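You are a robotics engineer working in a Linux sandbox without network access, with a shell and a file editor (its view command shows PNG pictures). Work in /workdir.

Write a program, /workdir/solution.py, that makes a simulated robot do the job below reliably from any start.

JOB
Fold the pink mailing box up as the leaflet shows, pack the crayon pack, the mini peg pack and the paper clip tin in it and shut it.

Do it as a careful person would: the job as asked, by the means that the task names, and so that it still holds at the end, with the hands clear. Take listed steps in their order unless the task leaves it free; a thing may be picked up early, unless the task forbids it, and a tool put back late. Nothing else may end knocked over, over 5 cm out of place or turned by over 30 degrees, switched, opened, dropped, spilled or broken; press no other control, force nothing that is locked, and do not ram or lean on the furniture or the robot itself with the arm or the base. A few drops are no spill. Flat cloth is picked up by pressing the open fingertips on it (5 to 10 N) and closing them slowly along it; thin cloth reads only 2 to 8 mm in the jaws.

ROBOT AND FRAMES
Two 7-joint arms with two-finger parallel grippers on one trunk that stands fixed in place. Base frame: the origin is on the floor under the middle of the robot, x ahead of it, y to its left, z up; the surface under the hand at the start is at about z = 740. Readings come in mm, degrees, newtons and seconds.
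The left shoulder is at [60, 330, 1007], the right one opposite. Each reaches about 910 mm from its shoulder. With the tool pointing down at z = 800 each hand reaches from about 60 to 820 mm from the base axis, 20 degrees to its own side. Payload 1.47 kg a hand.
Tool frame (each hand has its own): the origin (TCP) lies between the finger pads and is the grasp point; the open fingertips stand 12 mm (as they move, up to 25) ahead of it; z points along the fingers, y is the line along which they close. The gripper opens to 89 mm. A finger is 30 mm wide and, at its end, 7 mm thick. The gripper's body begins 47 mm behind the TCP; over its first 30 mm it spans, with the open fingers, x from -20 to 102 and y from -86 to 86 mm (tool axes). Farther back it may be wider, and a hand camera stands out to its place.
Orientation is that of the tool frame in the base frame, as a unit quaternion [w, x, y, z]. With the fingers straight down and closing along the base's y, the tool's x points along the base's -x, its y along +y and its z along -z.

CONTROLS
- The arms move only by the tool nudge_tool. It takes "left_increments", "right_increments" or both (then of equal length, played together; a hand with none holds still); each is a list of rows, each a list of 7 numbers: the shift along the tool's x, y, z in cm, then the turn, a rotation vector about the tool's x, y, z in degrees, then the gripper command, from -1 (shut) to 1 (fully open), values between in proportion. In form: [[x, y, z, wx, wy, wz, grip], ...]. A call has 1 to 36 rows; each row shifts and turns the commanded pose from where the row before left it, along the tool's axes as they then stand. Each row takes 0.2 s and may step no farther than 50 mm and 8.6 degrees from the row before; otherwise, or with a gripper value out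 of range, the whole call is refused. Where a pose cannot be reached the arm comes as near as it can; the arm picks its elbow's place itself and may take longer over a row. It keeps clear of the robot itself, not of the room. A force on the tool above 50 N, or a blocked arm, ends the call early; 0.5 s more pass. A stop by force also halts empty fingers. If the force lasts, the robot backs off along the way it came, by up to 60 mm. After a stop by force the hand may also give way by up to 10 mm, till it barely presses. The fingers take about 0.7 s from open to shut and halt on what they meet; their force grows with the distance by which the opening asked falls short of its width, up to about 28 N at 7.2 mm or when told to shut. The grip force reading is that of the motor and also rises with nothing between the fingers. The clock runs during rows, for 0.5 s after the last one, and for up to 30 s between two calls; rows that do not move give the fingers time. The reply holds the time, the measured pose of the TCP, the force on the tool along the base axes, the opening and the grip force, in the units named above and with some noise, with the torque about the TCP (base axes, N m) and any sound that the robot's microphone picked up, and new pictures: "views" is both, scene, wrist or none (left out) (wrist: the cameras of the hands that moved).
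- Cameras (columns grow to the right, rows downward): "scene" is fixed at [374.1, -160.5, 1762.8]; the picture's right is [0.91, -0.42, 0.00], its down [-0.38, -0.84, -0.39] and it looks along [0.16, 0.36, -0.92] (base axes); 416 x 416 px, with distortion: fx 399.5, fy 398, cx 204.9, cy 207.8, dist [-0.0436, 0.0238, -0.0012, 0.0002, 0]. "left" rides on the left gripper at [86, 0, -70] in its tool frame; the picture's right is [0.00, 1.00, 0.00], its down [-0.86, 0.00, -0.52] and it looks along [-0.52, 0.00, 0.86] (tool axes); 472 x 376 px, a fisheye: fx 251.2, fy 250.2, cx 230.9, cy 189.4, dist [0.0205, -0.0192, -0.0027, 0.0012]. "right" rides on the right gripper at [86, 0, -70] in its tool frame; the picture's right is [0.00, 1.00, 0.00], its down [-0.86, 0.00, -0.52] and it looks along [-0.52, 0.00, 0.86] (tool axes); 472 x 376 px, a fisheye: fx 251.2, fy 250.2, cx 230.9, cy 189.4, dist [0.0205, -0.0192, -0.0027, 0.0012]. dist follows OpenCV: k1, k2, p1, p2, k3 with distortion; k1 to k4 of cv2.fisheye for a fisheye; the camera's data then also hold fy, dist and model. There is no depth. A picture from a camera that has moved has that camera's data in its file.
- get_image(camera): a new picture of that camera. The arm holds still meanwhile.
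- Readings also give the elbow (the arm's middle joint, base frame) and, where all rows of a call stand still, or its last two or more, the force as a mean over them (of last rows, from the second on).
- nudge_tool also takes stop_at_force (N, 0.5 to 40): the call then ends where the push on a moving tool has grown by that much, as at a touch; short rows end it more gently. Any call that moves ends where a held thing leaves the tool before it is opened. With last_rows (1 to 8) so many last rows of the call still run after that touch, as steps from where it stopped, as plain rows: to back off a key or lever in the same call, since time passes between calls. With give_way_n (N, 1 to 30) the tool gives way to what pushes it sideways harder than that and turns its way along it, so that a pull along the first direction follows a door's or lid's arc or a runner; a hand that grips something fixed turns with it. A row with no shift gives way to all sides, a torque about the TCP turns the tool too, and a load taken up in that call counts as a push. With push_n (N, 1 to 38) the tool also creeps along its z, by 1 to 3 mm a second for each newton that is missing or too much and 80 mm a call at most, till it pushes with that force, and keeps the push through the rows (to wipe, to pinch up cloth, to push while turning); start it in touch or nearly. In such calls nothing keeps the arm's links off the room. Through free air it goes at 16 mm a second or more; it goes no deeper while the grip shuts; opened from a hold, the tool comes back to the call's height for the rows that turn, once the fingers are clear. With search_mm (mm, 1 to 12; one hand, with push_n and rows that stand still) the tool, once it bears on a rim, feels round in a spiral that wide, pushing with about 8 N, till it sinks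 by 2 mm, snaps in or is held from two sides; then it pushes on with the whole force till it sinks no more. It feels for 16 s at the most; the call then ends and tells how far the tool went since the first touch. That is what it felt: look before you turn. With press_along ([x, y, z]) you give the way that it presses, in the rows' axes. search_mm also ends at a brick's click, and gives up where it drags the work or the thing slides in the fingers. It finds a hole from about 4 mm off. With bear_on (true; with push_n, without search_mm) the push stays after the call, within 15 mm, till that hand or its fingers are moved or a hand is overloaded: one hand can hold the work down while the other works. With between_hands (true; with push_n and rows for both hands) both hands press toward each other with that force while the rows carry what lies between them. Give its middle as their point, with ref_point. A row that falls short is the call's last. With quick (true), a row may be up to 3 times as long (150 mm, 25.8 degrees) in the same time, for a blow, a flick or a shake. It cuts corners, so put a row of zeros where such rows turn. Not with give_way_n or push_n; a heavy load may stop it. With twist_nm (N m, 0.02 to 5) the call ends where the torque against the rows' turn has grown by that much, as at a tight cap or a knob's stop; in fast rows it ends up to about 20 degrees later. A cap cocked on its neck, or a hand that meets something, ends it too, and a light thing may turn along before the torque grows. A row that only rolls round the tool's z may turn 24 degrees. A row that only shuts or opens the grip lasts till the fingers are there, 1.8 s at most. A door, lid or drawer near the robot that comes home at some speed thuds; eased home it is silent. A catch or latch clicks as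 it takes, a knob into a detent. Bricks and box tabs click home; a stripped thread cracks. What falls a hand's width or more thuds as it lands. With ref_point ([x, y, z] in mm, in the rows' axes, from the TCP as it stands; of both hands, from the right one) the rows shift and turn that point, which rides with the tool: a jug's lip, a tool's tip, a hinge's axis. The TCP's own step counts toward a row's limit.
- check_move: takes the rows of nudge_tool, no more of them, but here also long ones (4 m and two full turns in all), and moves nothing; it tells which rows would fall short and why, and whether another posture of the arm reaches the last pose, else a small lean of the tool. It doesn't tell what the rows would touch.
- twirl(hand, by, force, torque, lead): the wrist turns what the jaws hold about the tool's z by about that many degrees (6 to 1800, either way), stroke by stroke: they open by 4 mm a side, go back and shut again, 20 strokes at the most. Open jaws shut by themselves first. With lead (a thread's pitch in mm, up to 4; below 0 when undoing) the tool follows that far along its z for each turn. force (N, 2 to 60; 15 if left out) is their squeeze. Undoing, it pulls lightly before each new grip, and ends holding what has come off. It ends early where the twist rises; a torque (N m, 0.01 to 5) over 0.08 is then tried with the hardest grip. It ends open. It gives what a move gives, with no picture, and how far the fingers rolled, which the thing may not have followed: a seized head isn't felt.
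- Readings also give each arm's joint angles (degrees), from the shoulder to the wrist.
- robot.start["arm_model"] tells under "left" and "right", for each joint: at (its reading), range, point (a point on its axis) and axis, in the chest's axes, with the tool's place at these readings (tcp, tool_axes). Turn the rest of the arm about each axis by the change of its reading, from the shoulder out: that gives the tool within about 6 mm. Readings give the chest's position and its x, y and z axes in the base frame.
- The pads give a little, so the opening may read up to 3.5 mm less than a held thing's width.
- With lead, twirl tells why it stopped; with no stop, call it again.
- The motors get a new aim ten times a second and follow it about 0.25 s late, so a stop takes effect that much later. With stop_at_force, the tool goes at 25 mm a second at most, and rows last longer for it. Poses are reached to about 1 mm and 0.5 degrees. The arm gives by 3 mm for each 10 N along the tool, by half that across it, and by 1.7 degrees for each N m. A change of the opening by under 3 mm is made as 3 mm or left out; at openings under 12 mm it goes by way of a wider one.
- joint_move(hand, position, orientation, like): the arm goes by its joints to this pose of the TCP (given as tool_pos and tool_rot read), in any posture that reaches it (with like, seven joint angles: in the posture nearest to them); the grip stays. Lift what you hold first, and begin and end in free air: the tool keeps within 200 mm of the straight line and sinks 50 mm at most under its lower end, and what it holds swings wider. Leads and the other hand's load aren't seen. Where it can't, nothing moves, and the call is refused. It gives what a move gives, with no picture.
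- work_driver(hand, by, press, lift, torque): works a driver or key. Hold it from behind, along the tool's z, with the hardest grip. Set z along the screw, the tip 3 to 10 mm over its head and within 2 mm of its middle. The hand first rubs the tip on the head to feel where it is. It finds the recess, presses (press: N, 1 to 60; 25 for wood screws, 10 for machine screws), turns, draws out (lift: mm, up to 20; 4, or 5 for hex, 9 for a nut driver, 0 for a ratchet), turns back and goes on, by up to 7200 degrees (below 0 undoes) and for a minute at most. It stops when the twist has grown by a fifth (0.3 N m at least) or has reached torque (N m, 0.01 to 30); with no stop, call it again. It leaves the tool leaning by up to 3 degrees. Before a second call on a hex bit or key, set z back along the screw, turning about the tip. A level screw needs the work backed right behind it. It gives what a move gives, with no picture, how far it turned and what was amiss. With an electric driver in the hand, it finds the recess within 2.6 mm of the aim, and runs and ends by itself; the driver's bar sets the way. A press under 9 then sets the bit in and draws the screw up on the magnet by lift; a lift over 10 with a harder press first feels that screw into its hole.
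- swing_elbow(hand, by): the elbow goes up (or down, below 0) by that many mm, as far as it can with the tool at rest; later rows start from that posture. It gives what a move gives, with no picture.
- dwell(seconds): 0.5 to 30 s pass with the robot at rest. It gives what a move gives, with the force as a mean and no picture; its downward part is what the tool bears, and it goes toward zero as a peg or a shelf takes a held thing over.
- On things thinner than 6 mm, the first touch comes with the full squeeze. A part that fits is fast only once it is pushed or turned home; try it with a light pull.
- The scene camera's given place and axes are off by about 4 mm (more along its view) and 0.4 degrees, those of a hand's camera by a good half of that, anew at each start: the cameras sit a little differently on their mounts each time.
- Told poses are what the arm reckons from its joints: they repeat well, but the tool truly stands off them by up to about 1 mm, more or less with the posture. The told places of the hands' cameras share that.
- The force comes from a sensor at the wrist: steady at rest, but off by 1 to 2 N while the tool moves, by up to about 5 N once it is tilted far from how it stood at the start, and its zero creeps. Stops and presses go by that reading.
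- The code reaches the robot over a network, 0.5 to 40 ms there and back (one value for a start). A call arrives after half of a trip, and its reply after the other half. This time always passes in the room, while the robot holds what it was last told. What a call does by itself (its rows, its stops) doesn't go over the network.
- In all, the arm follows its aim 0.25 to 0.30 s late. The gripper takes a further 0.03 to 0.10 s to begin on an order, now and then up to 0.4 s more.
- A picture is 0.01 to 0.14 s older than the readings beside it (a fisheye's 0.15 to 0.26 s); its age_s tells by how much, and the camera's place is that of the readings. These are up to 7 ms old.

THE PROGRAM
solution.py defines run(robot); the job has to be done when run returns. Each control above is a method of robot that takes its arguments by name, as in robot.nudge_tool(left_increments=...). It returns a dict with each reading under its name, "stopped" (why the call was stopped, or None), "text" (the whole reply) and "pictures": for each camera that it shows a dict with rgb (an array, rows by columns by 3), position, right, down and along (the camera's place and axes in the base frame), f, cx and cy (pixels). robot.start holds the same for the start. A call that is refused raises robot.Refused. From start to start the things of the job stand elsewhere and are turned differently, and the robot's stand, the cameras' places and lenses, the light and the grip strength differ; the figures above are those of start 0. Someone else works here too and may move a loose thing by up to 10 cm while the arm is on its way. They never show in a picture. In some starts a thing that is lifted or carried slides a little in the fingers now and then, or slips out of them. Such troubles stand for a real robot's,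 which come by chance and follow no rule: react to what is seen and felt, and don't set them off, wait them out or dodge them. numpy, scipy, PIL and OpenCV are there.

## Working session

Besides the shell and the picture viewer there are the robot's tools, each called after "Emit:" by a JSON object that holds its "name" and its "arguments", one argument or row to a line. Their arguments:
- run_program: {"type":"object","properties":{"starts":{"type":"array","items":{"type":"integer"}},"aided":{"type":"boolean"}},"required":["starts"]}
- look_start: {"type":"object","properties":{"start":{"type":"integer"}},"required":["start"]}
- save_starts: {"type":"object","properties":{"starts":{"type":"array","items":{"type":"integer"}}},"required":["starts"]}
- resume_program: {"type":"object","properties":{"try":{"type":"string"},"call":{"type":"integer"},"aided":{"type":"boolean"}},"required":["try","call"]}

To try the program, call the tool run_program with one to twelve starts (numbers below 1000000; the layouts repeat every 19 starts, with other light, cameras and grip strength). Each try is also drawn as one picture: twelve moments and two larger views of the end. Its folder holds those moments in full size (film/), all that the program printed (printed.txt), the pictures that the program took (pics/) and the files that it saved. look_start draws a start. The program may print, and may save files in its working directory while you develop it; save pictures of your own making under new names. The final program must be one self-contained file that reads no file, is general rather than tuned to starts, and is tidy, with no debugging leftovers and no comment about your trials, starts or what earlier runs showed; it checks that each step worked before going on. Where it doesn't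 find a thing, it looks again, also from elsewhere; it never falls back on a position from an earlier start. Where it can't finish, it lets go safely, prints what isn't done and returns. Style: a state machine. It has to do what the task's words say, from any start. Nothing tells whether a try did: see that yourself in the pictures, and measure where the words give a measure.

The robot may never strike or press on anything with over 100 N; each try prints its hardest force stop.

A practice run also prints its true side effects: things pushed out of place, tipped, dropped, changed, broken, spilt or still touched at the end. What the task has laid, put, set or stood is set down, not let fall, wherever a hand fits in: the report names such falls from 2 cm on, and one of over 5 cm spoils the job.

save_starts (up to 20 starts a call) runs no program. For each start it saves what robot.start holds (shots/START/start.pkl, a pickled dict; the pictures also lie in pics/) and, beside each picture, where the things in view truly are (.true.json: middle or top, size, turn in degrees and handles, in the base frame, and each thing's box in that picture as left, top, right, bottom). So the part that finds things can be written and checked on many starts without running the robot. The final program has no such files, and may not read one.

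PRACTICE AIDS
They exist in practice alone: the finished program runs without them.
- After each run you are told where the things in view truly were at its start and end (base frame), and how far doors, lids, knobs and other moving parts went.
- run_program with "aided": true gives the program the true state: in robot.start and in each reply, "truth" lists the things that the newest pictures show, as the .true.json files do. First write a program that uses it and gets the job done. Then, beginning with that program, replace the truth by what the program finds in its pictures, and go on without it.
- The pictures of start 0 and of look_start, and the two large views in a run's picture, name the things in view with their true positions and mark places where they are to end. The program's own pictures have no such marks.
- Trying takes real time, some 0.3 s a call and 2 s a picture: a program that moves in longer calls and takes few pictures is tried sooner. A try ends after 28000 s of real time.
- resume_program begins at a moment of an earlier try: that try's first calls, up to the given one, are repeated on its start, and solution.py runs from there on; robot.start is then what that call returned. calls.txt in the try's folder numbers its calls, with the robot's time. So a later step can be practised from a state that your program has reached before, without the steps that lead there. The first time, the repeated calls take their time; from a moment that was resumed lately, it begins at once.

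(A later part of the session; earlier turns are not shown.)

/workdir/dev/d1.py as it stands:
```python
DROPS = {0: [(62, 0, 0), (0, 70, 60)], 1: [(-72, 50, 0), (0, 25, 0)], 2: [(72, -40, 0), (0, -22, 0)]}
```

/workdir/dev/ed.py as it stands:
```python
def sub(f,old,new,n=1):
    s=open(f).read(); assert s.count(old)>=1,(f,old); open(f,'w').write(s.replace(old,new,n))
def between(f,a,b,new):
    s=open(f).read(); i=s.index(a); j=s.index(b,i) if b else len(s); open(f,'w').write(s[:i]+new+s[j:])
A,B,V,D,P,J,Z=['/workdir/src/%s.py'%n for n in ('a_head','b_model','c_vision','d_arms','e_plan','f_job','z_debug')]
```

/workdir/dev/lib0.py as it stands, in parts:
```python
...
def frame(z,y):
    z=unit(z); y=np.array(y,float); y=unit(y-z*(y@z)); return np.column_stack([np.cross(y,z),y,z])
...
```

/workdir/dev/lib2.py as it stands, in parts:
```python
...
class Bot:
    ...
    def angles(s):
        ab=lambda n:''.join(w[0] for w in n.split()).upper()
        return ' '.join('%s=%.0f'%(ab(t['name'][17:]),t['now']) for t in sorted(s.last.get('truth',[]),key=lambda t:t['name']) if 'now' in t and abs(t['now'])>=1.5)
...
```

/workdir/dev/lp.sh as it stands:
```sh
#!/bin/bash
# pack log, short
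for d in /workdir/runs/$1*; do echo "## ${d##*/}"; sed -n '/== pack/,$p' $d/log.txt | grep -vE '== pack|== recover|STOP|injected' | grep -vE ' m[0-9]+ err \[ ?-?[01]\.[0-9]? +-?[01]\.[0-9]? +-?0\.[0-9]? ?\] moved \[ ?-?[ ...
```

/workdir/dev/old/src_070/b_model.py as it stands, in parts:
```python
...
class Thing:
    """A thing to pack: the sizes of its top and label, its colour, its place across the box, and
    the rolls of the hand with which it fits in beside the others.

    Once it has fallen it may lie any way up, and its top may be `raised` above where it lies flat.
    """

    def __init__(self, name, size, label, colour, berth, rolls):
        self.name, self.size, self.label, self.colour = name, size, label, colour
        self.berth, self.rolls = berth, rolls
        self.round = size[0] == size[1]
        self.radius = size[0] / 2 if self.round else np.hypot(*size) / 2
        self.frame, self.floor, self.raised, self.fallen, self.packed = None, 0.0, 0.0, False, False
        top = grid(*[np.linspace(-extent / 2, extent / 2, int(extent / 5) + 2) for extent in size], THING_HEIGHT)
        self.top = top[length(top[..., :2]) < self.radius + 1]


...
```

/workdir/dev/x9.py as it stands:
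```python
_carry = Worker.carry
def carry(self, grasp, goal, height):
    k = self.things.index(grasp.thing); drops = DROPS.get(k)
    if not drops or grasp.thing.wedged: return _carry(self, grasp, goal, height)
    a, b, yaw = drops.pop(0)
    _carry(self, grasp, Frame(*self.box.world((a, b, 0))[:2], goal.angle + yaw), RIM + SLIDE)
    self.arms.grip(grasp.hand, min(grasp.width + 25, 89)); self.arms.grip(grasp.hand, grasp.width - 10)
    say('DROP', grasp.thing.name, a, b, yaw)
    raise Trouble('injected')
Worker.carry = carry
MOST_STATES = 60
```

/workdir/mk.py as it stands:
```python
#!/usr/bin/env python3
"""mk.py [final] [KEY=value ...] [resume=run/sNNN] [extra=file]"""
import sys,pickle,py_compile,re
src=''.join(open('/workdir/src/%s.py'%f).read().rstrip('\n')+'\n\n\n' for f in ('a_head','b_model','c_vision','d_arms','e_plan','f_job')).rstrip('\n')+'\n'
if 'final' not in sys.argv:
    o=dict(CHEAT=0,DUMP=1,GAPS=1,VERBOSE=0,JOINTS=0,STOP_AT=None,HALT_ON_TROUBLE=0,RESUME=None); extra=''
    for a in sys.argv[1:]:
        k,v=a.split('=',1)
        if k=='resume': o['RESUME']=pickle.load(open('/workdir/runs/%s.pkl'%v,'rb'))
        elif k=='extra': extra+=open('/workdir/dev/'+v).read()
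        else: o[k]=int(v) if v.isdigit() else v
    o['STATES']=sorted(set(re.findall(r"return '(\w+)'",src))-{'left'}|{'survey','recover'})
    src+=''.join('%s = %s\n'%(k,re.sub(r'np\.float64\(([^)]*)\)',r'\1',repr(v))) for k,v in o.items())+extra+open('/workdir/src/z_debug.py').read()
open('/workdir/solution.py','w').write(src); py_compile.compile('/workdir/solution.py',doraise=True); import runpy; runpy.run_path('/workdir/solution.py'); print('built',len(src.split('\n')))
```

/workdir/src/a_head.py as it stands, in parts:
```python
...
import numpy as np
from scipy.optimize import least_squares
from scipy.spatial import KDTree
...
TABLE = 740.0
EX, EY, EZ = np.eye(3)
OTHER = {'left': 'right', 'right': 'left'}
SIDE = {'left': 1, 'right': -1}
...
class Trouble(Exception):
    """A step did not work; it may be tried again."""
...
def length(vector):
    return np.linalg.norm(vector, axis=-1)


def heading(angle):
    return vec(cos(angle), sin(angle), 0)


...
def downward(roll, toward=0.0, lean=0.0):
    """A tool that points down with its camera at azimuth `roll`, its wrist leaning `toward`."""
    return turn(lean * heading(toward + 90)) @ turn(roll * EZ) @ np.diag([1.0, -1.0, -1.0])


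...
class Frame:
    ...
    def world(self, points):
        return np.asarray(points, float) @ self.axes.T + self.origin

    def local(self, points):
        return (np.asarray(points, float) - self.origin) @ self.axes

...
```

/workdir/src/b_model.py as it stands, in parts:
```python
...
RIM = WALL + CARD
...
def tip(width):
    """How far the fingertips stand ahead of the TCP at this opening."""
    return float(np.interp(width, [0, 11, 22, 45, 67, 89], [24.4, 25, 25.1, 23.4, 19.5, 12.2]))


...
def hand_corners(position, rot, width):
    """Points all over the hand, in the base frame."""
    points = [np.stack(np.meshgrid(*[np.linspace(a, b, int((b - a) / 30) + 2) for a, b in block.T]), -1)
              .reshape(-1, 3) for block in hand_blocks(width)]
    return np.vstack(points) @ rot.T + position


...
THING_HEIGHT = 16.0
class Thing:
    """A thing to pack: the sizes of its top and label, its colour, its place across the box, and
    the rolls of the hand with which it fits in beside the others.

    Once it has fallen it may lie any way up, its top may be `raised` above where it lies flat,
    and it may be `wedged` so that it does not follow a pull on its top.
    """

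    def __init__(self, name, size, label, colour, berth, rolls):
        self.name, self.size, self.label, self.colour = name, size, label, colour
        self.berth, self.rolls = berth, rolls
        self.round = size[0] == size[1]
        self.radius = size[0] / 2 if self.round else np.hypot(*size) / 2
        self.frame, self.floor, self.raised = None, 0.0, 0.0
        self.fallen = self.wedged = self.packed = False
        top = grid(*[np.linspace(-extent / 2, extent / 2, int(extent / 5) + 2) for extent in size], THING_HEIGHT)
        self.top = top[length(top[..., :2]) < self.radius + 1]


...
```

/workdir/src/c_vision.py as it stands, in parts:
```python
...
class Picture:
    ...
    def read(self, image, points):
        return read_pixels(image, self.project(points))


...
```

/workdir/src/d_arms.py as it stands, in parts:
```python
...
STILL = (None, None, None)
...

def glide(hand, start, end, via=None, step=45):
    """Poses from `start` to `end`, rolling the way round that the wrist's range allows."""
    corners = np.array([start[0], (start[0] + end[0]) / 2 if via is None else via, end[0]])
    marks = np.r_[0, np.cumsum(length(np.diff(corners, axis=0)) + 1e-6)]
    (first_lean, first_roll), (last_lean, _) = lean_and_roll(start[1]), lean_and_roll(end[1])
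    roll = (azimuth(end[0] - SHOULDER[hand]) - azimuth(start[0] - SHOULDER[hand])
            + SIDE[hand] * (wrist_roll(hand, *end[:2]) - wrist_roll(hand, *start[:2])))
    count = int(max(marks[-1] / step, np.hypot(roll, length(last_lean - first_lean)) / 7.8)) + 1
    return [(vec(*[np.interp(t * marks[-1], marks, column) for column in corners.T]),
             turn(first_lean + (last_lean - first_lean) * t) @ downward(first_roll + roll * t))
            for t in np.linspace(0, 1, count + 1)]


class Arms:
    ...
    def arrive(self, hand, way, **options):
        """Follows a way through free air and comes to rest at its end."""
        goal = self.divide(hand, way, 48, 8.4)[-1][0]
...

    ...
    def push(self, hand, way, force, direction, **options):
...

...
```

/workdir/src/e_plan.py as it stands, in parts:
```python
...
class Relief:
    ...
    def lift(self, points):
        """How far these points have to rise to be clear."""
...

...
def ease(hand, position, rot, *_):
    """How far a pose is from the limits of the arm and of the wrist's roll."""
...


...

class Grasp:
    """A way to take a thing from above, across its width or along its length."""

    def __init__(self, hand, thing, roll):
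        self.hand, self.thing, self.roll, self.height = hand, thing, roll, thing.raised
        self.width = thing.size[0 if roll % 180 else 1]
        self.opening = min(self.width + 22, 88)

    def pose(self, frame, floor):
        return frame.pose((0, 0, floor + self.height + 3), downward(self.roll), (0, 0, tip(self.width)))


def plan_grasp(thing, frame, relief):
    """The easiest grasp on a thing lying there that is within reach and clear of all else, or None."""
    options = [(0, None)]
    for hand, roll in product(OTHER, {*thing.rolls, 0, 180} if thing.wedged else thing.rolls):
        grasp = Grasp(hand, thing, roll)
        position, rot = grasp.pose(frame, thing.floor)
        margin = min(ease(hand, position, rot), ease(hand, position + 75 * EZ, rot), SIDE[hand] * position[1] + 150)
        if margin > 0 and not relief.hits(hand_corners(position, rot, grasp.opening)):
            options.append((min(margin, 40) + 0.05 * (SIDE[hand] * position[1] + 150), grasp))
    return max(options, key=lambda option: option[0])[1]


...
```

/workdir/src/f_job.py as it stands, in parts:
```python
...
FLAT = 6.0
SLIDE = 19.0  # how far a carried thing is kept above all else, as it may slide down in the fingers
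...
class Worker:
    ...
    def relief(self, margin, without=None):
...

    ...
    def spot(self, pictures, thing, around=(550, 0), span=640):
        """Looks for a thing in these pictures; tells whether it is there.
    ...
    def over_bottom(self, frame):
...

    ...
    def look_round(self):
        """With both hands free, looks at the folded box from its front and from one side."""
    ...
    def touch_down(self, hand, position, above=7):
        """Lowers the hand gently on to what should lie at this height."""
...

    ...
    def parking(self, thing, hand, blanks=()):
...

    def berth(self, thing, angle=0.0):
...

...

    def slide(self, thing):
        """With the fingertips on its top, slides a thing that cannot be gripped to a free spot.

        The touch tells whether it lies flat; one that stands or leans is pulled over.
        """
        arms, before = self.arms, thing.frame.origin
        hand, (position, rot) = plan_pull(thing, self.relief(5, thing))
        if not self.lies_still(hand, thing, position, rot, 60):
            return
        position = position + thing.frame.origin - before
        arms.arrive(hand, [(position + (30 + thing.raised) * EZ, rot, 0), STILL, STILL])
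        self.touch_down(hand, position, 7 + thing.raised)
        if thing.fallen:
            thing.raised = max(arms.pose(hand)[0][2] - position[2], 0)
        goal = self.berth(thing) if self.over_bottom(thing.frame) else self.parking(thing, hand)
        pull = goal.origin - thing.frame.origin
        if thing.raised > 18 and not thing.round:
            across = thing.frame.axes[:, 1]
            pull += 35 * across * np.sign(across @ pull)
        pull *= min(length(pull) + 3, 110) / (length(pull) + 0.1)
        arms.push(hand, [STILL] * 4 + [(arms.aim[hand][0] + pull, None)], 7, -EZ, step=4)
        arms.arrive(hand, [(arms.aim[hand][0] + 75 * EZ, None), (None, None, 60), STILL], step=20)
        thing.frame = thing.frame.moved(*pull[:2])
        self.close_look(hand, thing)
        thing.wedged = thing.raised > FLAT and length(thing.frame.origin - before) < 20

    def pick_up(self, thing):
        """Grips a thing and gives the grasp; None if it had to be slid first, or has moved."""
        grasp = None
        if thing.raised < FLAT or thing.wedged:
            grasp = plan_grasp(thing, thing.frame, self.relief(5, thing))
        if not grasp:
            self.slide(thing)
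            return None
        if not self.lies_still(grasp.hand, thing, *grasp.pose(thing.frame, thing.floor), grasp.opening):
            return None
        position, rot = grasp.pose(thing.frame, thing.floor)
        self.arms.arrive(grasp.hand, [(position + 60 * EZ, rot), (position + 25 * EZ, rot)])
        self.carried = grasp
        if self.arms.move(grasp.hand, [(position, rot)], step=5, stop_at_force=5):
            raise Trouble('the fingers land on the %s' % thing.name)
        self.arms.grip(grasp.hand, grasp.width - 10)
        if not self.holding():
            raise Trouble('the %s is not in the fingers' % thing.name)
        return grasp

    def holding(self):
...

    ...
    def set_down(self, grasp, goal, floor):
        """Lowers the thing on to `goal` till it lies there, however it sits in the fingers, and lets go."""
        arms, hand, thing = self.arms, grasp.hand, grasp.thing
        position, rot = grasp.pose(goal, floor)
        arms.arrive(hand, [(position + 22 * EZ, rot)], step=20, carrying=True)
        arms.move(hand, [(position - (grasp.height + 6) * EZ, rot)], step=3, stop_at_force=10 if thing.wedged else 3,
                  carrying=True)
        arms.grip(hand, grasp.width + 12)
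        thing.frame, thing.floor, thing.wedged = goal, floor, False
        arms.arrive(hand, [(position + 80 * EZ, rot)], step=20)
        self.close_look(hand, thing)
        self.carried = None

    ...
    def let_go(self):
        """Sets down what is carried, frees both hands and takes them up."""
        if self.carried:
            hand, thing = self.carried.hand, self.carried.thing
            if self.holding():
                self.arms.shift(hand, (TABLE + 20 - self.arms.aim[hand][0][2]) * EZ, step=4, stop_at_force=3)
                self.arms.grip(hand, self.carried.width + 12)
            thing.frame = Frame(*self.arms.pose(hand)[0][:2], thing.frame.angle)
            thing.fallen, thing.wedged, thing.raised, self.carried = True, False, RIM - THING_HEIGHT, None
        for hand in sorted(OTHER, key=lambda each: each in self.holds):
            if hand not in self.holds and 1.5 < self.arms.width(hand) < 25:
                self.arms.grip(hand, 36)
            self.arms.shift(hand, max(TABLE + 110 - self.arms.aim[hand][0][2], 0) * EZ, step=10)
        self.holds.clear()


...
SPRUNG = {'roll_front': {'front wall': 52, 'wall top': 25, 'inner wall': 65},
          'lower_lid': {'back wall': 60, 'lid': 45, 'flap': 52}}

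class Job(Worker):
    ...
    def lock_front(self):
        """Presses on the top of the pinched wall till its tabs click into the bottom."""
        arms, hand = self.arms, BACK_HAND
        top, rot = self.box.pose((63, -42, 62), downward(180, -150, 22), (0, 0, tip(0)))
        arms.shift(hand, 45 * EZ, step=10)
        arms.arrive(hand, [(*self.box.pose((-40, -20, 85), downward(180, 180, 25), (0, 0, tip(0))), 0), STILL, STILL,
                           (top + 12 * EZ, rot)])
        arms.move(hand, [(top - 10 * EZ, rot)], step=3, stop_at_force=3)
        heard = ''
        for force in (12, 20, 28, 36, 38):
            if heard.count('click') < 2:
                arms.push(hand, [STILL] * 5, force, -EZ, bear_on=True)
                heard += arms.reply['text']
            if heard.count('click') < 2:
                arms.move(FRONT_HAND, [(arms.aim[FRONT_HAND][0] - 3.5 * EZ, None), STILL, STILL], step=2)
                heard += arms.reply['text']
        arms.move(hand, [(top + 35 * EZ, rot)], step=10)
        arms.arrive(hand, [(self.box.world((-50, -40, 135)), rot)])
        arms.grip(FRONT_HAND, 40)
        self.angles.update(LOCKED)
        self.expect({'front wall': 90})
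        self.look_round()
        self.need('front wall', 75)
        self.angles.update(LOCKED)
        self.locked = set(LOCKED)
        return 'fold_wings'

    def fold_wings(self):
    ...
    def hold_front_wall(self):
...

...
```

```bash
cd /workdir; dev/lp.sh 075 45
```

```text
## 075_start12
294 crayon L 0.57 miss 1 err [-0.5 1. ] 0 [397.8 110.8 8. ] tilt 0
300 DROP crayon pack 62 0 0
325 crayon L 0.44 patch 0.48 miss 94 up 43 err [ 9.9 14.9] -4 [96.2 0.6 38. ] tilt 44
331 crayon L 0.35 patch 0.48 miss 18 up 43W err [-4.6 4.4] 2 [97.5 0.9 38. ] tilt 44
342 crayon L 0.52 patch 0.48 miss 5 up 43 err [-1. 1.] -1 [155.8 -4.2 8. ] tilt 0
371 DROP crayon pack 0 70 60
384 crayon L 0.40 patch 0.48 miss 11 up 40 err [-0.7 -7.7] 6 [-0.4 60.9 43. ] tilt 43
399 crayon L 0.33 patch 0.48 miss 94 up 40 err [20.1 1.1] 11 [ 5.4 59.3 43. ] tilt 42
404 m08 err [-0.7 -0.6 -0.3] moved [ 7.7 -1.7] 0.7 WT 82/78 
406 crayon L 0.38 patch 0.48 miss 24 up 40W err [-2.1 -8.6] 5 [-1.3 61.6 43. ] tilt 42
415 crayon L 0.34 patch 0.48 miss 96 up 36W err [19.7 2. ] 11 [ 4.8 59.8 43. ] tilt 42
420 m09 err [-0.2 -0.3 -0.3] moved [ 6.3 -1.6] 0.7 WT 82/77 
422 crayon L 0.39 patch 0.48 miss 24 up 36 err [-1.6 -8.5] 5 [-0.9 61.7 43. ] tilt 42
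431 crayon L 0.34 patch 0.48 miss 95 up 36 err [19.4 5.3] 7 [ 6.2 58.8 43. ] tilt 42
436 m10 err [-0.6 -0.6 -0.3] moved [ 7.1 -3. ] 0.4 WT 82/77 IW 98/102 
440 crayon L 0.40 patch 0.48 miss 26 up 36W err [-2.9 -8.8] 4 [-0.1 62.4 43. ] tilt 42
449 crayon L 0.34 patch 0.48 miss 94 up 36W err [19. 4.1] 6 [ 8.1 57.5 43. ] tilt 42
454 m11 err [-0.4 -0.4 -0.4] moved [ 7.9 -4.3] 0.3 WT 82/76 IW 98/103 
456 crayon L 0.40 patch 0.48 miss 26 up 36W err [-3.3 -9. ] 5 [ 0.4 62.2 43. ] tilt 42
465 crayon L 0.34 patch 0.48 miss 97 up 35W err [20.2 4. ] 7 [ 7.5 59.4 43. ] tilt 42
470 m12 err [-0.8 -0.7 -0. ] moved [ 7.3 -1.4] 0.4 WT 82/76 IW 98/103 
472 crayon L 0.40 patch 0.48 miss 25 up 35 err [-1.8 -8.2] 5 [ 1.4 61.5 43. ] tilt 42
481 crayon L 0.34 patch 0.48 miss 96 up 36 err [19.4 1.1] 11 [ 5.4 59.6 43. ] tilt 42
486 m13 err [-0.6 -0.6 -0.2] moved [ 5.3 -2.2] 0.3 WT 82/75 IW 98/104 
488 crayon L 0.40 patch 0.48 miss 24 up 36W err [-2.9 -8.2] 5 [ 0.7 62.4 43. ] tilt 42
497 crayon L 0.34 patch 0.48 miss 96 up 34W err [19.7 4.5] 8 [ 6.8 58.5 43. ] tilt 42
502 m14 err [-0.4 -0.7 -0.2] moved [ 6. -2.1] 0.4 WT 82/75 IW 98/104 
504 crayon L 0.41 patch 0.48 miss 25 up 34W err [-2.1 -7.6] 4 [ 1.4 61.3 43. ] tilt 42
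513 crayon L 0.36 patch 0.48 miss 90 up 39W err [16.7 1.2] 9 [ 2.5 54.3 40. ] tilt 37
518 m15 err [-0.4 -0.4 -0.2] moved [5. 1.2] 1.5 WT 82/75 IW 98/104 
520 crayon L 0.46 patch 0.48 miss 20 up 39W err [-1.9 -6.5] 4 [-0.9 53.6 40. ] tilt 37
529 crayon L 0.36 patch 0.48 miss 87 up 33W err [15.3 4. ] 6 [ 5.1 52.5 40. ] tilt 36
534 m16 err [-0.4 -0.4 -0.4] moved [ 5.4 -0.9] 0.7 WT 82/74 IW 98/105 
536 crayon L 0.48 patch 0.48 miss 20 up 33W err [-3.7 -3. ] -5 [ 0.5 53.8 40. ] tilt 36
545 crayon L 0.35 patch 0.48 miss 91 up 31W err [16.6 3.8] 7 [ 3.5 50.8 40. ] tilt 36
550 m17 err [-0.6 -0.4 -0.2] moved [ 3. -1.8] 0.2 WT 82/74 IW 98/105 
552 crayon L 0.48 patch 0.48 miss 22 up 31W err [-2.6 -6.1] 4 [ 1. 53. 40.] tilt 36
561 crayon L 0.36 patch 0.48 miss 87 up 32W err [15.9 1.9] 8 [ 5. 51.9 40. ] tilt 36
568 m18 err [-0.4 -0.2 -0.2] moved [ 3.9 -0.6] 0.4 WT 82/74 IW 98/105 
570 crayon L 0.48 patch 0.48 miss 20 up 32W err [-4.1 -2.1] -4 [ 1.6 52.8 40. ] tilt 36
579 crayon L 0.35 patch 0.48 miss 91 up 32W err [16.8 2.9] 7 [ 4.6 50.8 39. ] tilt 36
584 m19 err [-0.5 -0.2 -0.1] moved [ 3. -1.6] 0.0 WT 82/74 IW 98/105 
586 crayon L 0.48 patch 0.48 miss 22 up 32W err [-4.2 -2.1] -4 [ 1.9 52.6 39. ] tilt 36
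595 crayon L 0.35 patch 0.48 miss 94 up 41W err [16.9 3.3] 7 [ 3. 53.6 39. ] tilt 36
602 crayon L 0.49 patch 0.48 miss 23 up 41 err [-5.1 -1.7] -4 [ 2.5 52.6 39. ] tilt 36
```

```bash
cd /workdir; cat > /tmp/e.py <<'E'
exec(open('/workdir/dev/ed.py').read())
sub(B,'''    Once it has fallen it may lie any way up, its top may be `raised` above where it lies flat,
    and it may be `wedged` so that it does not follow a pull on its top.
''','''    Once it has fallen it may lie any way up, and its top may be `raised` above where it lies flat.
    If it stays so after it was `tugged` at, it is `wedged` and has to be lifted out.
''')
sub(B,"self.fallen = self.wedged = self.packed = False","self.fallen = self.tugged = self.wedged = self.packed = False")
between(P,'class Grasp:','        position, rot = grasp.pose(frame, thing.floor)','''class Grasp:
    """A way to take a thing from above, across its width or along its length.

    One that leans on a wall is taken `aside` of its middle, down its slope.
    """

    def __init__(self, hand, thing, roll, aside):
        self.hand, self.thing, self.roll = hand, thing, roll
        self.spot = aside * heading(roll) + max(0.7 * thing.raised - abs(aside), 0) * EZ
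        self.width = thing.size[0 if roll % 180 else 1]
        self.opening = min(self.width + 22, 88)

    def pose(self, frame, floor):
        return frame.pose(self.spot + (floor + 3) * EZ, downward(self.roll), (0, 0, tip(self.width)))


def plan_grasp(thing, frame, relief):
    """The easiest grasp on a thing lying there that is within reach and clear of all else, or None."""
    options = [(0, None)]
    rolls, asides = ({*thing.rolls, 0, 180}, range(-30, 31, 6)) if thing.wedged else (thing.rolls, [0])
    for hand, roll, aside in product(OTHER, rolls, asides):
        grasp = Grasp(hand, thing, roll, aside)
''')
sub(P,'''            options.append((min(margin, 40) + 0.05 * (SIDE[hand] * position[1] + 150), grasp))''',
'''            options.append((min(margin, 40) + 0.05 * SIDE[hand] * position[1] + 100 - 3 * abs(aside), grasp))''')
between(J,"        if thing.fallen:\n            thing.raised = max(arms","        arms.push(hand, [STILL] * 4 + [(arms.aim[hand][0] + pull",'''        if thing.fallen:
            thing.raised = max(arms.pose(hand)[0][2] - position[2], 0)
            thing.wedged = thing.tugged and thing.raised > FLAT
            thing.tugged = not thing.wedged
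        pull = self.way_out(thing, hand)
''')
sub(J,"        thing.wedged = thing.raised > FLAT and length(thing.frame.origin - before) < 20\n","")
sub(J,'''    def slide(self, thing):''','''    def way_out(self, thing, hand):
        """The pull that takes a thing toward a better place, or topples it if it stands or leans."""
        inside, flat = self.over_bottom(thing.frame), thing.raised < FLAT
        if thing.wedged or flat and not inside and plan_grasp(thing, thing.frame, self.relief(5, thing)):
            return np.zeros(3)
        pull = (self.berth(thing) if inside else self.parking(thing, hand)).origin - thing.frame.origin
        if thing.raised > THING_HEIGHT + 2 and not thing.round:
            across = thing.frame.axes[:, 1]
            pull = np.copysign(35, across @ pull) * across
        return pull * min(length(pull) + 3, 110 if flat else 35) / (length(pull) + 0.1)

    def slide(self, thing):''')
sub(J,"(grasp.height + 6)","(grasp.spot[2] + 6)")
sub(J,"        thing.frame, thing.floor, thing.wedged = goal, floor, False\n","        thing.frame, thing.floor, thing.tugged, thing.wedged = goal, floor, False, False\n")
sub(J,"            thing.fallen, thing.wedged, thing.raised, self.carried = True, False, RIM - THING_HEIGHT, None\n",
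"            thing.fallen, thing.raised, thing.tugged, thing.wedged = True, RIM - THING_HEIGHT, False, False\n            self.carried = None\n")
sub(J,'''        if thing.fallen:
            self.look_round()
''','''        if thing.fallen:
            self.unsure.add('back wall')
            self.look_round()
''')
sub(J,'''        self.look_round()
        self.hold_front_wall()

        def pushing''','''        self.look_round()
        if self.angles['back wall'] < 22:
            return 'raise_back'
        self.hold_front_wall()

        def pushing''')
sub(J,"""          'lower_lid': {'back wall': 60,""","""          'pack': {'back wall': 33},
          'lower_lid': {'back wall': 60,""")
E
python3 /tmp/e.py; echo 'DROPS = {0: [(0, 70, 60)], 1: [(-72, 50, 0), (0, 25, 0)], 2: [(72, -40, 0), (0, -22, 0)]}' > dev/d1.py; ./mk.py resume=067_start12/s292 extra=x9.py extra=d1.py STOP_AT=lower_lid
```

```text
built 1914
```

Emit:
{"name": "resume_program", "arguments": {
  "try": "067_start12",
  "call": 292,
  "aided": true
}}

```text
start 12: the program ran to its end; ended at 1459 s after 362 calls; force stops 1, the hardest at 50 N; side effects: parcel pegs was dropped, not set down; mini peg pack was let fall 5 cm into its place; picture: runs/076_start12/film.png
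truly, at the start (base frame, mm): pink mailing box middle [487.0, 77.0, 741.0], turned 23.0 degrees; crayon pack middle [574.0, -441.0, 748.0], turned 130.0 degrees; pink mailing box inside top [486.0, 79.0, 743.0], turned 23.0 degrees; mini peg pack middle [645.0, 289.0, 748.0], turned -145.0 degrees; paper clip tin middle [749.0, -334.0, 748.0], turned -139.0 degrees; pink mailing box left front ear middle [418.0, -52.0, 741.0], turned to -0.0 degrees (shut 90.0, open 0.0); pink mailing box back wall middle [450.0, 163.0, 741.0], turned to -0.0 degrees (shut 90.0, open 0.0); pink mailing box lid middle [416.0, 244.0, 741.0], turned to -0.0 degrees (shut 90.0, open 0.0); pink mailing box inner wall middle [546.0, -63.0, 741.0], turned to -0.0 degrees (shut 90.0, open 0.0); pink mailing box left back ear middle [347.0, 119.0, 741.0], turned to 0.0 degrees (shut 90.0, open 0.0); pink mailing box left lid wing middle [322.0, 208.0, 741.0], turned to 0.0 degrees (shut 90.0, open 0.0); pink mailing box wall top middle [534.0, -36.0, 741.0], turned to -0.0 degrees (shut 90.0, open 0.0); pink mailing box right back ear middle [555.0, 206.0, 741.0], turned to 0.0 degrees (shut 90.0, open 0.0); pink mailing box right lid wing middle [509.0, 287.0, 741.0], turned to 0.0 degrees (shut 90.0, open 0.0); pink mailing box front wall middle [523.0, -9.0, 741.0], turned to -0.0 degrees (shut 90.0, open 0.0); pink mailing box lid flap middle [384.0, 321.0, 741.0], turned to 0.0 degrees (shut 90.0, open 0.0)
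truly, at the end (base frame, mm): pink mailing box middle [464.0, -42.0, 741.0], turned -4.0 degrees; crayon pack middle [466.0, -41.0, 751.0], turned 86.0 degrees; pink mailing box inside top [464.0, -40.0, 743.0], turned -4.0 degrees; mini peg pack middle [483.0, -43.0, 767.0], turned -94.0 degrees; paper clip tin middle [749.0, -334.0, 748.0], turned -139.0 degrees; pink mailing box wall top middle [460.0, -105.0, 795.0], turned to 78.4 degrees (shut 90.0, open 0.0); pink mailing box inner wall middle [460.0, -101.0, 770.0], turned to 100.6 degrees (shut 90.0, open 0.0); pink mailing box right side middle [551.0, -47.0, 768.0], turned to 88.6 degrees (shut 90.0, open 0.0); pink mailing box front wall middle [460.0, -108.0, 768.0], turned to 89.6 degrees (shut 90.0, open 0.0); pink mailing box right back ear middle [526.0, 18.0, 769.0], turned to 90.4 degrees (shut 90.0, open 0.0); pink mailing box left back ear middle [410.0, 25.0, 769.0], turned to 90.2 degrees (shut 90.0, open 0.0); pink mailing box left front ear middle [402.0, -101.0, 769.0], turned to 89.6 degrees (shut 90.0, open 0.0); pink mailing box left side middle [377.0, -36.0, 768.0], turned to 88.6 degrees (shut 90.0, open 0.0); pink mailing box back wall middle [470.0, 51.0, 743.0], turned to 4.0 degrees (shut 90.0, open 0.0); pink mailing box lid middle [476.0, 139.0, 749.0], turned to -0.4 degrees (shut 90.0, open 0.0); pink mailing box right lid wing middle [559.0, 135.0, 769.0], turned to 85.2 degrees (shut 90.0, open 0.0)
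truly, parts that move: pink mailing box left front ear turns from 90 (shut) to 0 (open) degrees: -0 at the start, -0 to 89.6 on the way, 89.6 at the end; pink mailing box back wall turns from 90 (shut) to 0 (open) degrees: -0 at the start, -0 to 33.1 on the way, 4 at the end; pink mailing box lid turns from 90 (shut) to 0 (open) degrees: -0 at the start, -1.6 to 0.1 on the way, -0.4 at the end; pink mailing box inner wall turns from 90 (shut) to 0 (open) degrees: -0 at the start, -0 to 100.6 on the way, 100.6 at the end; pink mailing box left back ear turns from 90 (shut) to 0 (open) degrees: 0 at the start, 0 to 90.2 on the way, 90.2 at the end; pink mailing box left lid wing turns from 90 (shut) to 0 (open) degrees: 0 at the start, 0 to 93.8 on the way, 93.7 at the end; pink mailing box wall top turns from 90 (shut) to 0 (open) degrees: -0 at the start, -0 to 78.6 on the way, 78.4 at the end; pink mailing box right back ear turns from 90 (shut) to 0 (open) degrees: 0 at the start, 0 to 113.4 on the way, 90.4 at the end
Could not pack the things: injected.
Could not pack the things: injected.
Could not pack the things: the box is not where it was.
Could not pack the things: the box is not where it was.
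516     STOP stopped in row 1 (right hand): the force on the tool passed its limit at 50 N (the readings are from after the
Could not pack the things: stopped in row 1 (right hand): the force on the tool passed its limit at 50 N (the readings are from after the stop); the commanded pose is now the measured one.
Could not pack the things: the mini peg pack is not in the fingers.
Could not pack the things: injected.
Not done: pack the things, shut the lid, take the hands away.
654 END pack t=1458 S+=89 S-=89 FE+=90 FE-=90 BE+=90 BE-=90 W+=85 W-=94 F=43 BW=4 FW=90 WT=78 IW=101
```

```bash
cd /workdir; dev/lp.sh 076 40
```

```text
## 076_start12
294 crayon L 0.57 miss 1 err [-0.5 1. ] 0 [397.8 110.8 8. ] tilt 0
300 DROP crayon pack 0 70 60
313 crayon L 0.41 patch 0.48 miss 9 up 40 err [ 0.3 -8.4] 8 [ 1.6 63.4 45. ] tilt 45
328 crayon L 0.39 patch 0.48 miss 27 up 42 err [ 6.4 -3.1] 12 [16.1 63.6 44. ] tilt 44
333 m03 err [-0.4 -0.3 -0.2] moved [11.5 -0.1] -1.4 F 39/43 BW 26/28 
335 crayon L 0.42 patch 0.48 miss 9 up 42 err [-1.3 -7.4] 7 [ 3.3 64.1 44. ] tilt 44
344 crayon L 0.42 patch 0.48 miss 5 up 39W err [ 3. -7.1] 9 [ 3.3 65.1 44. ] tilt 44
362 crayon L 0.53 patch 0.48 miss 5 up 39 err [-1. 1.] 0 [155. 53.8 8. ] tilt 0
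402 mini p L 0.56 miss 2 err [ 1. -1.] -1 [-350. 148.8 8. ] tilt 0
408 DROP mini peg pack -72 50 0
420 m08 err [-0.4 0.5 -0.6] moved [ 2.7 -4.4] 0.2 F 36/43 BW 25/27 
427 mini p L 0.19 patch 0.48 miss 43 up 40 err [-4.5 2.7] 90 [-78. 48.7 44. ] tilt 65
436 mini p L 0.55 patch 0.48 miss 24 up 43 err [ 1.4 -1.4] 0 [-93.5 38.9 14. ] tilt 6
453 mini p L 0.46 patch 0.48 miss 16 up 3 err [-1.4 0.2] 0 [-104.2 -52. 12. ] tilt 1
457 m11 err [12.3 83.8 -3.3] moved [ -7.4 -84.4] 3.3 F 34/43 BW 5/1 the box is not where it was
457 TROUBLE pack the box is not where it was
487 mini p L 0.17 patch 0.48 miss 12 up 3 err [-2.7 -0.7] -1 [-94.9 138.8 24. ] tilt 90
491 m14 err [ 3.8 -71.5 2.8] moved [-0.3 71.6] -2.8 BW 1/2 the box is not where it was
491 TROUBLE pack the box is not where it was
501 m15 err [-1.1 0.7 -0.5] moved [4.6 1. ] 3.2 BW 1/2 
504 mini p L 0.19 patch 0.48 miss 5 up 3 err [ 2.4 -1. ] -1 [-97.2 60.9 24. ] tilt 90
516 TROUBLE pack stopped in row 1 (right hand): the force on the tool passed its limit at 50 N (the readi
540 l [-88.8 84.3 68.9] off 18 F [-4.2 -0.7 23. ] w 0.0 
557 TROUBLE pack the mini peg pack is not in the fingers
587 mini p L 0.22 patch 0.48 miss 24 up 27 err [-1. 0.8] -1 [-98. 76.2 19. ] tilt 162
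602 mini p L 0.19 patch 0.48 miss 5 up 7W err [ 1.3 -0.6] 0 [-95.1 81. 11. ] tilt 180
652 DROP mini peg pack 0 25 0
654 END pack t=1458 S+=89 S-=89 FE+=90 FE-=90 BE+=90 BE-=90 W+=85 W-=94 F=43 BW=4 FW=90 WT=78 IW=101
```

```bash
cd /workdir; awk '$1>=504 && $1<=541' runs/076_start12/log.txt | grep -v "==" | cut -c1-170 | head -12; sed -n '/^50[4-9] /p;/^51[0-7] /p' runs/076_start12/calls.txt | tr '\n' ';'; ls runs/076_start12/pics | grep png | tr '\n' ' ' | cut -c1-900
```

```text
504   look mini p label 0.19 patch 0.48 miss 5 up 3 err [ 2.4 -1. ] -1 in box [-97.2  60.9  24. ] tilt 90
509  m16 err [-0.8 -0.4 -0.1] moved [ 1.1 -0.7] 0.5 BW 1/2 
512   look mini p label 0.18 patch 0.48 miss 1 up 3 err [ 1.2 -1.3] -2 in box [-97.1  62.6  24. ] tilt 90
516     STOP stopped in row 1 (right hand): the force on the tool passed its limit at 50 N (the readings are from after the
516 TROUBLE pack stopped in row 1 (right hand): the force on the tool passed its limit at 50 N (the readings are from after the stop); the commanded pose is now the measu
526  m17 err [-0.6  0.4 -0.3] moved [ 0.1 -0.2] 2.7 BW 1/2 
526   far mini p label 0.15 NOT SEEN up 3 err [ 1.2 -0.3] -1 in box [-97.4  61.4  24. ] tilt 90
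529   look mini p label 0.18 patch 0.48 miss 1 up 3 err [ 1.2 -1.1] 0 in box [-97.4  61.4  24. ] tilt 90
534  m18 err [-0.7 -0.5 -0. ] moved [ 0.6 -0.4] 0.3 BW 1/2 
537   look mini p label 0.18 patch 0.48 miss 0 up 3 err [ 1.3 -1.2] -1 in box [-97.   62.8  24. ] tilt 90
540      l [-88.8  84.3  68.9] off 18 F [-4.2 -0.7 23. ] w 0.0 
504 1105.8 s get_image;505 1113.1 s nudge_tool;506 1115.7 s nudge_tool;507 1115.7 s get_image;508 1119.5 s nudge_tool;509 1119.5 s get_image;510 1124.3 s nudge_tool;511 1128.4 s nudge_tool;512 1128.4 s get_image;513 1134.0 s nudge_tool;514 1138.4 s nudge_tool;515 1140.0 s nudge_tool;516 1140.8 s nudge_tool;517 1141.6 s nudge_tool;336_right.png 338_right.png 354_left.png 355_right.png 358_right.png 360_right.png 362_right.png 364_right.png 374_left.png 377_right.png 379_right.png 381_right.png 391_left.png 394_right.png 396_right.png 398_right.png 410_right.png 412_right.png 414_right.png 416_right.png 425_right.png 427_right.png 429_right.png 431_right.png 443_right.png 445_right.png 447_right.png 449_right.png 452_left.png 470_left.png 471_right.png 474_right.png 476_right.png 478_right.png 488_left.png 491_right.png 493_right.png 496_left.png 506_right.png 508_right.png 510_right.png 519_left.png 520_right.png 523_left.png 527_right.png 529_right.png 532_left.png 541_right.png 543_right.png 545_right.png 555_left.png 556_right.png 559_left.png 562_right.png 564_right.png 567_left.png 581_left.png 582_right.png 585_left.png 588_right.png 590_right.png 593_left.png 602_left.png 605_right.png 607_right.png 610_lef
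```

```bash
cd /workdir; cat > /tmp/e.py <<'E'
exec(open('/workdir/dev/ed.py').read())
sub(D,"def glide(hand, start, end, via=None, step=45):","def glide(hand, start, end, via=(), step=45):")
sub(D,"np.array([start[0], (start[0] + end[0]) / 2 if via is None else via, end[0]])","np.array([start[0], *via, end[0]])")
sub(J,'''        arms.arrive(hand, [(position + (30 + thing.raised) * EZ, rot, 0), STILL, STILL])
        self.touch_down(hand, position, 7 + thing.raised)
''','''        arms.arrive(hand, [(position + 75 * EZ, rot, 0), STILL, STILL])
        self.touch_down(hand, position, 75 if thing.fallen else 7)
''')
sub(J,"[(position + 60 * EZ, rot), (position + 25 * EZ, rot)])","[(position + 60 * EZ, rot)])")
between(J,"    def carry(","        if not self.holding():\n            raise Trouble('the %s has slipped",'''    def carry(self, grasp, goal, height):
        """Carries the thing to `height` over `goal`, on a way that keeps it low, over the table and off the lid."""
        hand, thing, relief = grasp.hand, grasp.thing, self.relief(10, grasp.thing)
        start, end = grasp.pose(thing.frame, 12), grasp.pose(goal, 12)
        bottom = (thing.frame.world(thing.top - (THING_HEIGHT - 12) * EZ) - start[0]) @ start[1]
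        load = np.vstack([hand_corners(np.zeros(3), np.eye(3), grasp.width), bottom])
        options = []
        for xs, y in product(((), (0,), (-130,), (-250, 0), (-330, 0)), (170, -170)):
            poses = glide(hand, start, end, [self.box.world((x, y, start[0][2] - TABLE)) for x in xs], 15)
            places = np.array([position for position, _ in poses])
            lifts = maximum_filter1d([max(relief.lift(load @ rot.T + p) + SLIDE, 0) for p, rot in poses], 3)
            way = [(position + lift * EZ, rot) for (position, rot), lift in zip(poses, lifts)]
            over_lid = (np.abs(self.box.local(places)[:, :2] - (-170, 0)) < 125).all(1)
            astray = sum(min(ease(hand, *pose), self.edge.local(pose[0])[0] - 50) < -5 for pose in way)
            cost = np.mean(lifts + 20 + 150 * over_lid) * length(np.diff(places, axis=0)).sum() + 1e4 * astray
            options.append((cost, way))
        way = min(options, key=lambda option: option[0])[1]
        self.arms.arrive(hand, way + [grasp.pose(goal, height)], step=20, carrying=True)
''')
sub(A,"from scipy.optimize","from scipy.ndimage import maximum_filter1d\nfrom scipy.optimize")
E
python3 /tmp/e.py; echo 'DROPS = {0: [(0, 90, 0), (20, 20, 40)], 1: [(0, 80, 0), (0, 30, 0)], 2: [(72, -40, 0), (0, -22, 0)]}' > dev/d1.py; sed -i 's/MOST_STATES = 60/MOST_STATES = 70/' dev/x9.py;  ./mk.py resume=067_start12/s292 extra=x9.py extra=d1.py
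```

```text
built 1917
```

Emit:
{"name": "resume_program", "arguments": {
  "try": "067_start12",
  "call": 292,
  "aided": true
}}

```text
start 12: the program ran to its end; ended at 1412 s after 333 calls; force stops 0; side effects: parcel pegs was dropped, not set down; parcel clips was dropped, not set down; mini peg pack was let fall 6 cm into its place; paper clip tin was let fall 5 cm into its place; picture: runs/077_start12/film.png
truly, at the start (base frame, mm): pink mailing box middle [487.0, 77.0, 741.0], turned 23.0 degrees; crayon pack middle [574.0, -441.0, 748.0], turned 130.0 degrees; pink mailing box inside top [486.0, 79.0, 743.0], turned 23.0 degrees; mini peg pack middle [645.0, 289.0, 748.0], turned -145.0 degrees; paper clip tin middle [749.0, -334.0, 748.0], turned -139.0 degrees; pink mailing box left front ear middle [418.0, -52.0, 741.0], turned to -0.0 degrees (shut 90.0, open 0.0); pink mailing box back wall middle [450.0, 163.0, 741.0], turned to -0.0 degrees (shut 90.0, open 0.0); pink mailing box lid middle [416.0, 244.0, 741.0], turned to -0.0 degrees (shut 90.0, open 0.0); pink mailing box inner wall middle [546.0, -63.0, 741.0], turned to -0.0 degrees (shut 90.0, open 0.0); pink mailing box left back ear middle [347.0, 119.0, 741.0], turned to 0.0 degrees (shut 90.0, open 0.0); pink mailing box left lid wing middle [322.0, 208.0, 741.0], turned to 0.0 degrees (shut 90.0, open 0.0); pink mailing box wall top middle [534.0, -36.0, 741.0], turned to -0.0 degrees (shut 90.0, open 0.0); pink mailing box right back ear middle [555.0, 206.0, 741.0], turned to 0.0 degrees (shut 90.0, open 0.0); pink mailing box right lid wing middle [509.0, 287.0, 741.0], turned to 0.0 degrees (shut 90.0, open 0.0); pink mailing box front wall middle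 [523.0, -9.0, 741.0], turned to -0.0 degrees (shut 90.0, open 0.0); pink mailing box lid flap middle [384.0, 321.0, 741.0], turned to 0.0 degrees (shut 90.0, open 0.0)
truly, at the end (base frame, mm): pink mailing box middle [475.0, -39.0, 741.0], turned 2.0 degrees; pink mailing box wall top middle [478.0, -103.0, 795.0], turned to 77.6 degrees (shut 90.0, open 0.0); pink mailing box front wall middle [478.0, -106.0, 768.0], turned to 89.6 degrees (shut 90.0, open 0.0); pink mailing box lid flap middle [477.0, -94.0, 770.0], turned to 86.5 degrees (shut 90.0, open 0.0); pink mailing box right front ear middle [535.0, -100.0, 768.0], turned to 89.6 degrees (shut 90.0, open 0.0); pink mailing box lid middle [475.0, -32.0, 793.0], turned to 93.2 degrees (shut 90.0, open 0.0); pink mailing box left side middle [389.0, -42.0, 768.0], turned to 89.4 degrees (shut 90.0, open 0.0); pink mailing box left lid wing middle [394.0, -38.0, 774.0], turned to 92.8 degrees (shut 90.0, open 0.0); pink mailing box back wall middle [473.0, 28.0, 768.0], turned to 87.7 degrees (shut 90.0, open 0.0); pink mailing box right lid wing middle [557.0, -32.0, 774.0], turned to 91.4 degrees (shut 90.0, open 0.0); pink mailing box right back ear middle [530.0, 26.0, 768.0], turned to 89.5 degrees (shut 90.0, open 0.0); pink mailing box right side middle [562.0, -36.0, 768.0], turned to 90.0 degrees (shut 90.0, open 0.0)
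truly, parts that move: pink mailing box left front ear turns from 90 (shut) to 0 (open) degrees: -0 at the start, -0 to 90.8 on the way, 90.8 at the end; pink mailing box back wall turns from 90 (shut) to 0 (open) degrees: -0 at the start, -0 to 90.5 on the way, 87.7 at the end; pink mailing box lid turns from 90 (shut) to 0 (open) degrees: -0 at the start, -0.6 to 93.2 on the way, 93.2 at the end; pink mailing box inner wall turns from 90 (shut) to 0 (open) degrees: -0 at the start, -0 to 101.4 on the way, 101.4 at the end; pink mailing box left back ear turns from 90 (shut) to 0 (open) degrees: 0 at the start, 0 to 90.2 on the way, 89.7 at the end; pink mailing box left lid wing turns from 90 (shut) to 0 (open) degrees: 0 at the start, 0 to 93.8 on the way, 92.8 at the end; pink mailing box wall top turns from 90 (shut) to 0 (open) degrees: -0 at the start, -0 to 78.6 on the way, 77.6 at the end; pink mailing box right back ear turns from 90 (shut) to 0 (open) degrees: 0 at the start, 0 to 90.1 on the way, 89.5 at the end
Could not pack the things: injected.
Could not pack the things: injected.
Could not pack the things: injected.
Could not pack the things: stopped in row 4 (right hand): the held thing left the tool; the commanded pose is now the measured one.
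Could not pack the things: injected.
The box is folded, packed and shut.
625 END finish t=1412 S+=90 S-=89 FE+=90 FE-=91 BE+=90 BE-=90 W+=91 W-=93 F=86 L=93 BW=88 FW=90 WT=78 IW=101
```

```bash
cd /workdir; dev/lp.sh 077 40
```

```text
## 077_start12
294 crayon L 0.58 miss 1 err [-0.5 1. ] 0 [397.8 110.8 8. ] tilt 0
301 DROP crayon pack 0 90 0
314 crayon L 0.19 patch 0.48 miss 35 up 40 err [-1.6 0.5] 0 [ 2. 125.7 8. ] tilt 180
329 crayon L 0.18 patch 0.48 miss 5 up 0 err [0.2 0.7] 1 [-105.4 119.2 8. ] tilt 180
350 m04 err [-0.1 -0.5 -0.3] moved [-3.4 2.4] 3.5 BW 29/30 
361 crayon L 0.19 patch 0.48 miss 4 up 0 err [-0.8 1.1] 0 [-307.2 100.3 8. ] tilt 180
393 DROP crayon pack 20 20 40
406 crayon L 0.24 patch 0.48 miss 6 up 40 err [0.8 1.6] -3 [14.2 18.8 36. ] tilt 147
421 crayon L 0.17 patch 0.48 miss 15 up 0 err [ 1. -0.2] 0 [ 0.4 15.1 11. ] tilt 180
426 m09 err [-0.7 -0.7 -0.4] moved [-5.7 -5.1] 0.2 BW 29/30 
449 mini p L 0.55 miss 2 err [ 1. -1.] -1 [-310.3 183.3 8. ] tilt 0
455 DROP mini peg pack 0 80 0
468 mini p L 0.17 patch 0.48 miss 16 up 40 err [-2.9 -0.1] -2 [-1.4 65.5 23. ] tilt 90
483 mini p L 0.22 patch 0.48 miss 15 up 24 err [ 0.5 -0.6] -2 [-2.6 44.9 19. ] tilt 154
508 paper L 0.45 miss 2 err [-1.5 1. ] 0 [315.5 264.1 8. ] tilt 0
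512 TROUBLE pack stopped in row 4 (right hand): the held thing left the tool; the commanded pose is now t
551 DROP paper clip tin 0 -22 0
564 paper L 0.51 disc 0.48 miss 23 up 40 err [-3.8 -0.3] 0 [ 0.4 -42.1 19. ] tilt 21
579 paper L 0.11 disc 0.59 miss 9 up 11 err [ 1.2 -1. ] 0 [ -0.6 -42.4 11. ] tilt 0
586 == lower_lid t=1332
601 == tuck_flap t=1363
607 m23 err [ 0.2 0.9 -0.2] moved [6.5 0.1] 0.2 WT 82/78 
614 == press_lid t=1383
624 m24 err [-0.3 -1. -0.5] moved [ 4.8 -0.1] 0.1 WT 82/78 
624 == finish t=1407
625 END finish t=1412 S+=90 S-=89 FE+=90 FE-=91 BE+=90 BE-=90 W+=91 W-=93 F=86 L=93 BW=88 FW=90 WT=78 IW=
```

```bash
cd /workdir; cp -r src dev/old/src_078; ./mk.py; cat > dev/ls.sh <<'E'
#!/bin/bash
# one summary per start: troubles, stops, gaps, bad measurements, clicks
for d in /workdir/runs/$1*; do echo "## ${d##*/} $(tail -1 $d/log.txt | cut -c1-22) clicks@$(grep -i click $d/log.txt | awk '{printf "%s,",$1}')"; grep -E 'TROUBLE|STOP|GAP|NOT SEEN|miss [1-9][0-9]' $d/log.txt | grep -v 'left the tool;.*zzz' | sed -E 's/ +/ /g' | cut -c1-120 | head -${2:-6}; done
E
chmod +x dev/ls.sh
```

```text
built 1905
```

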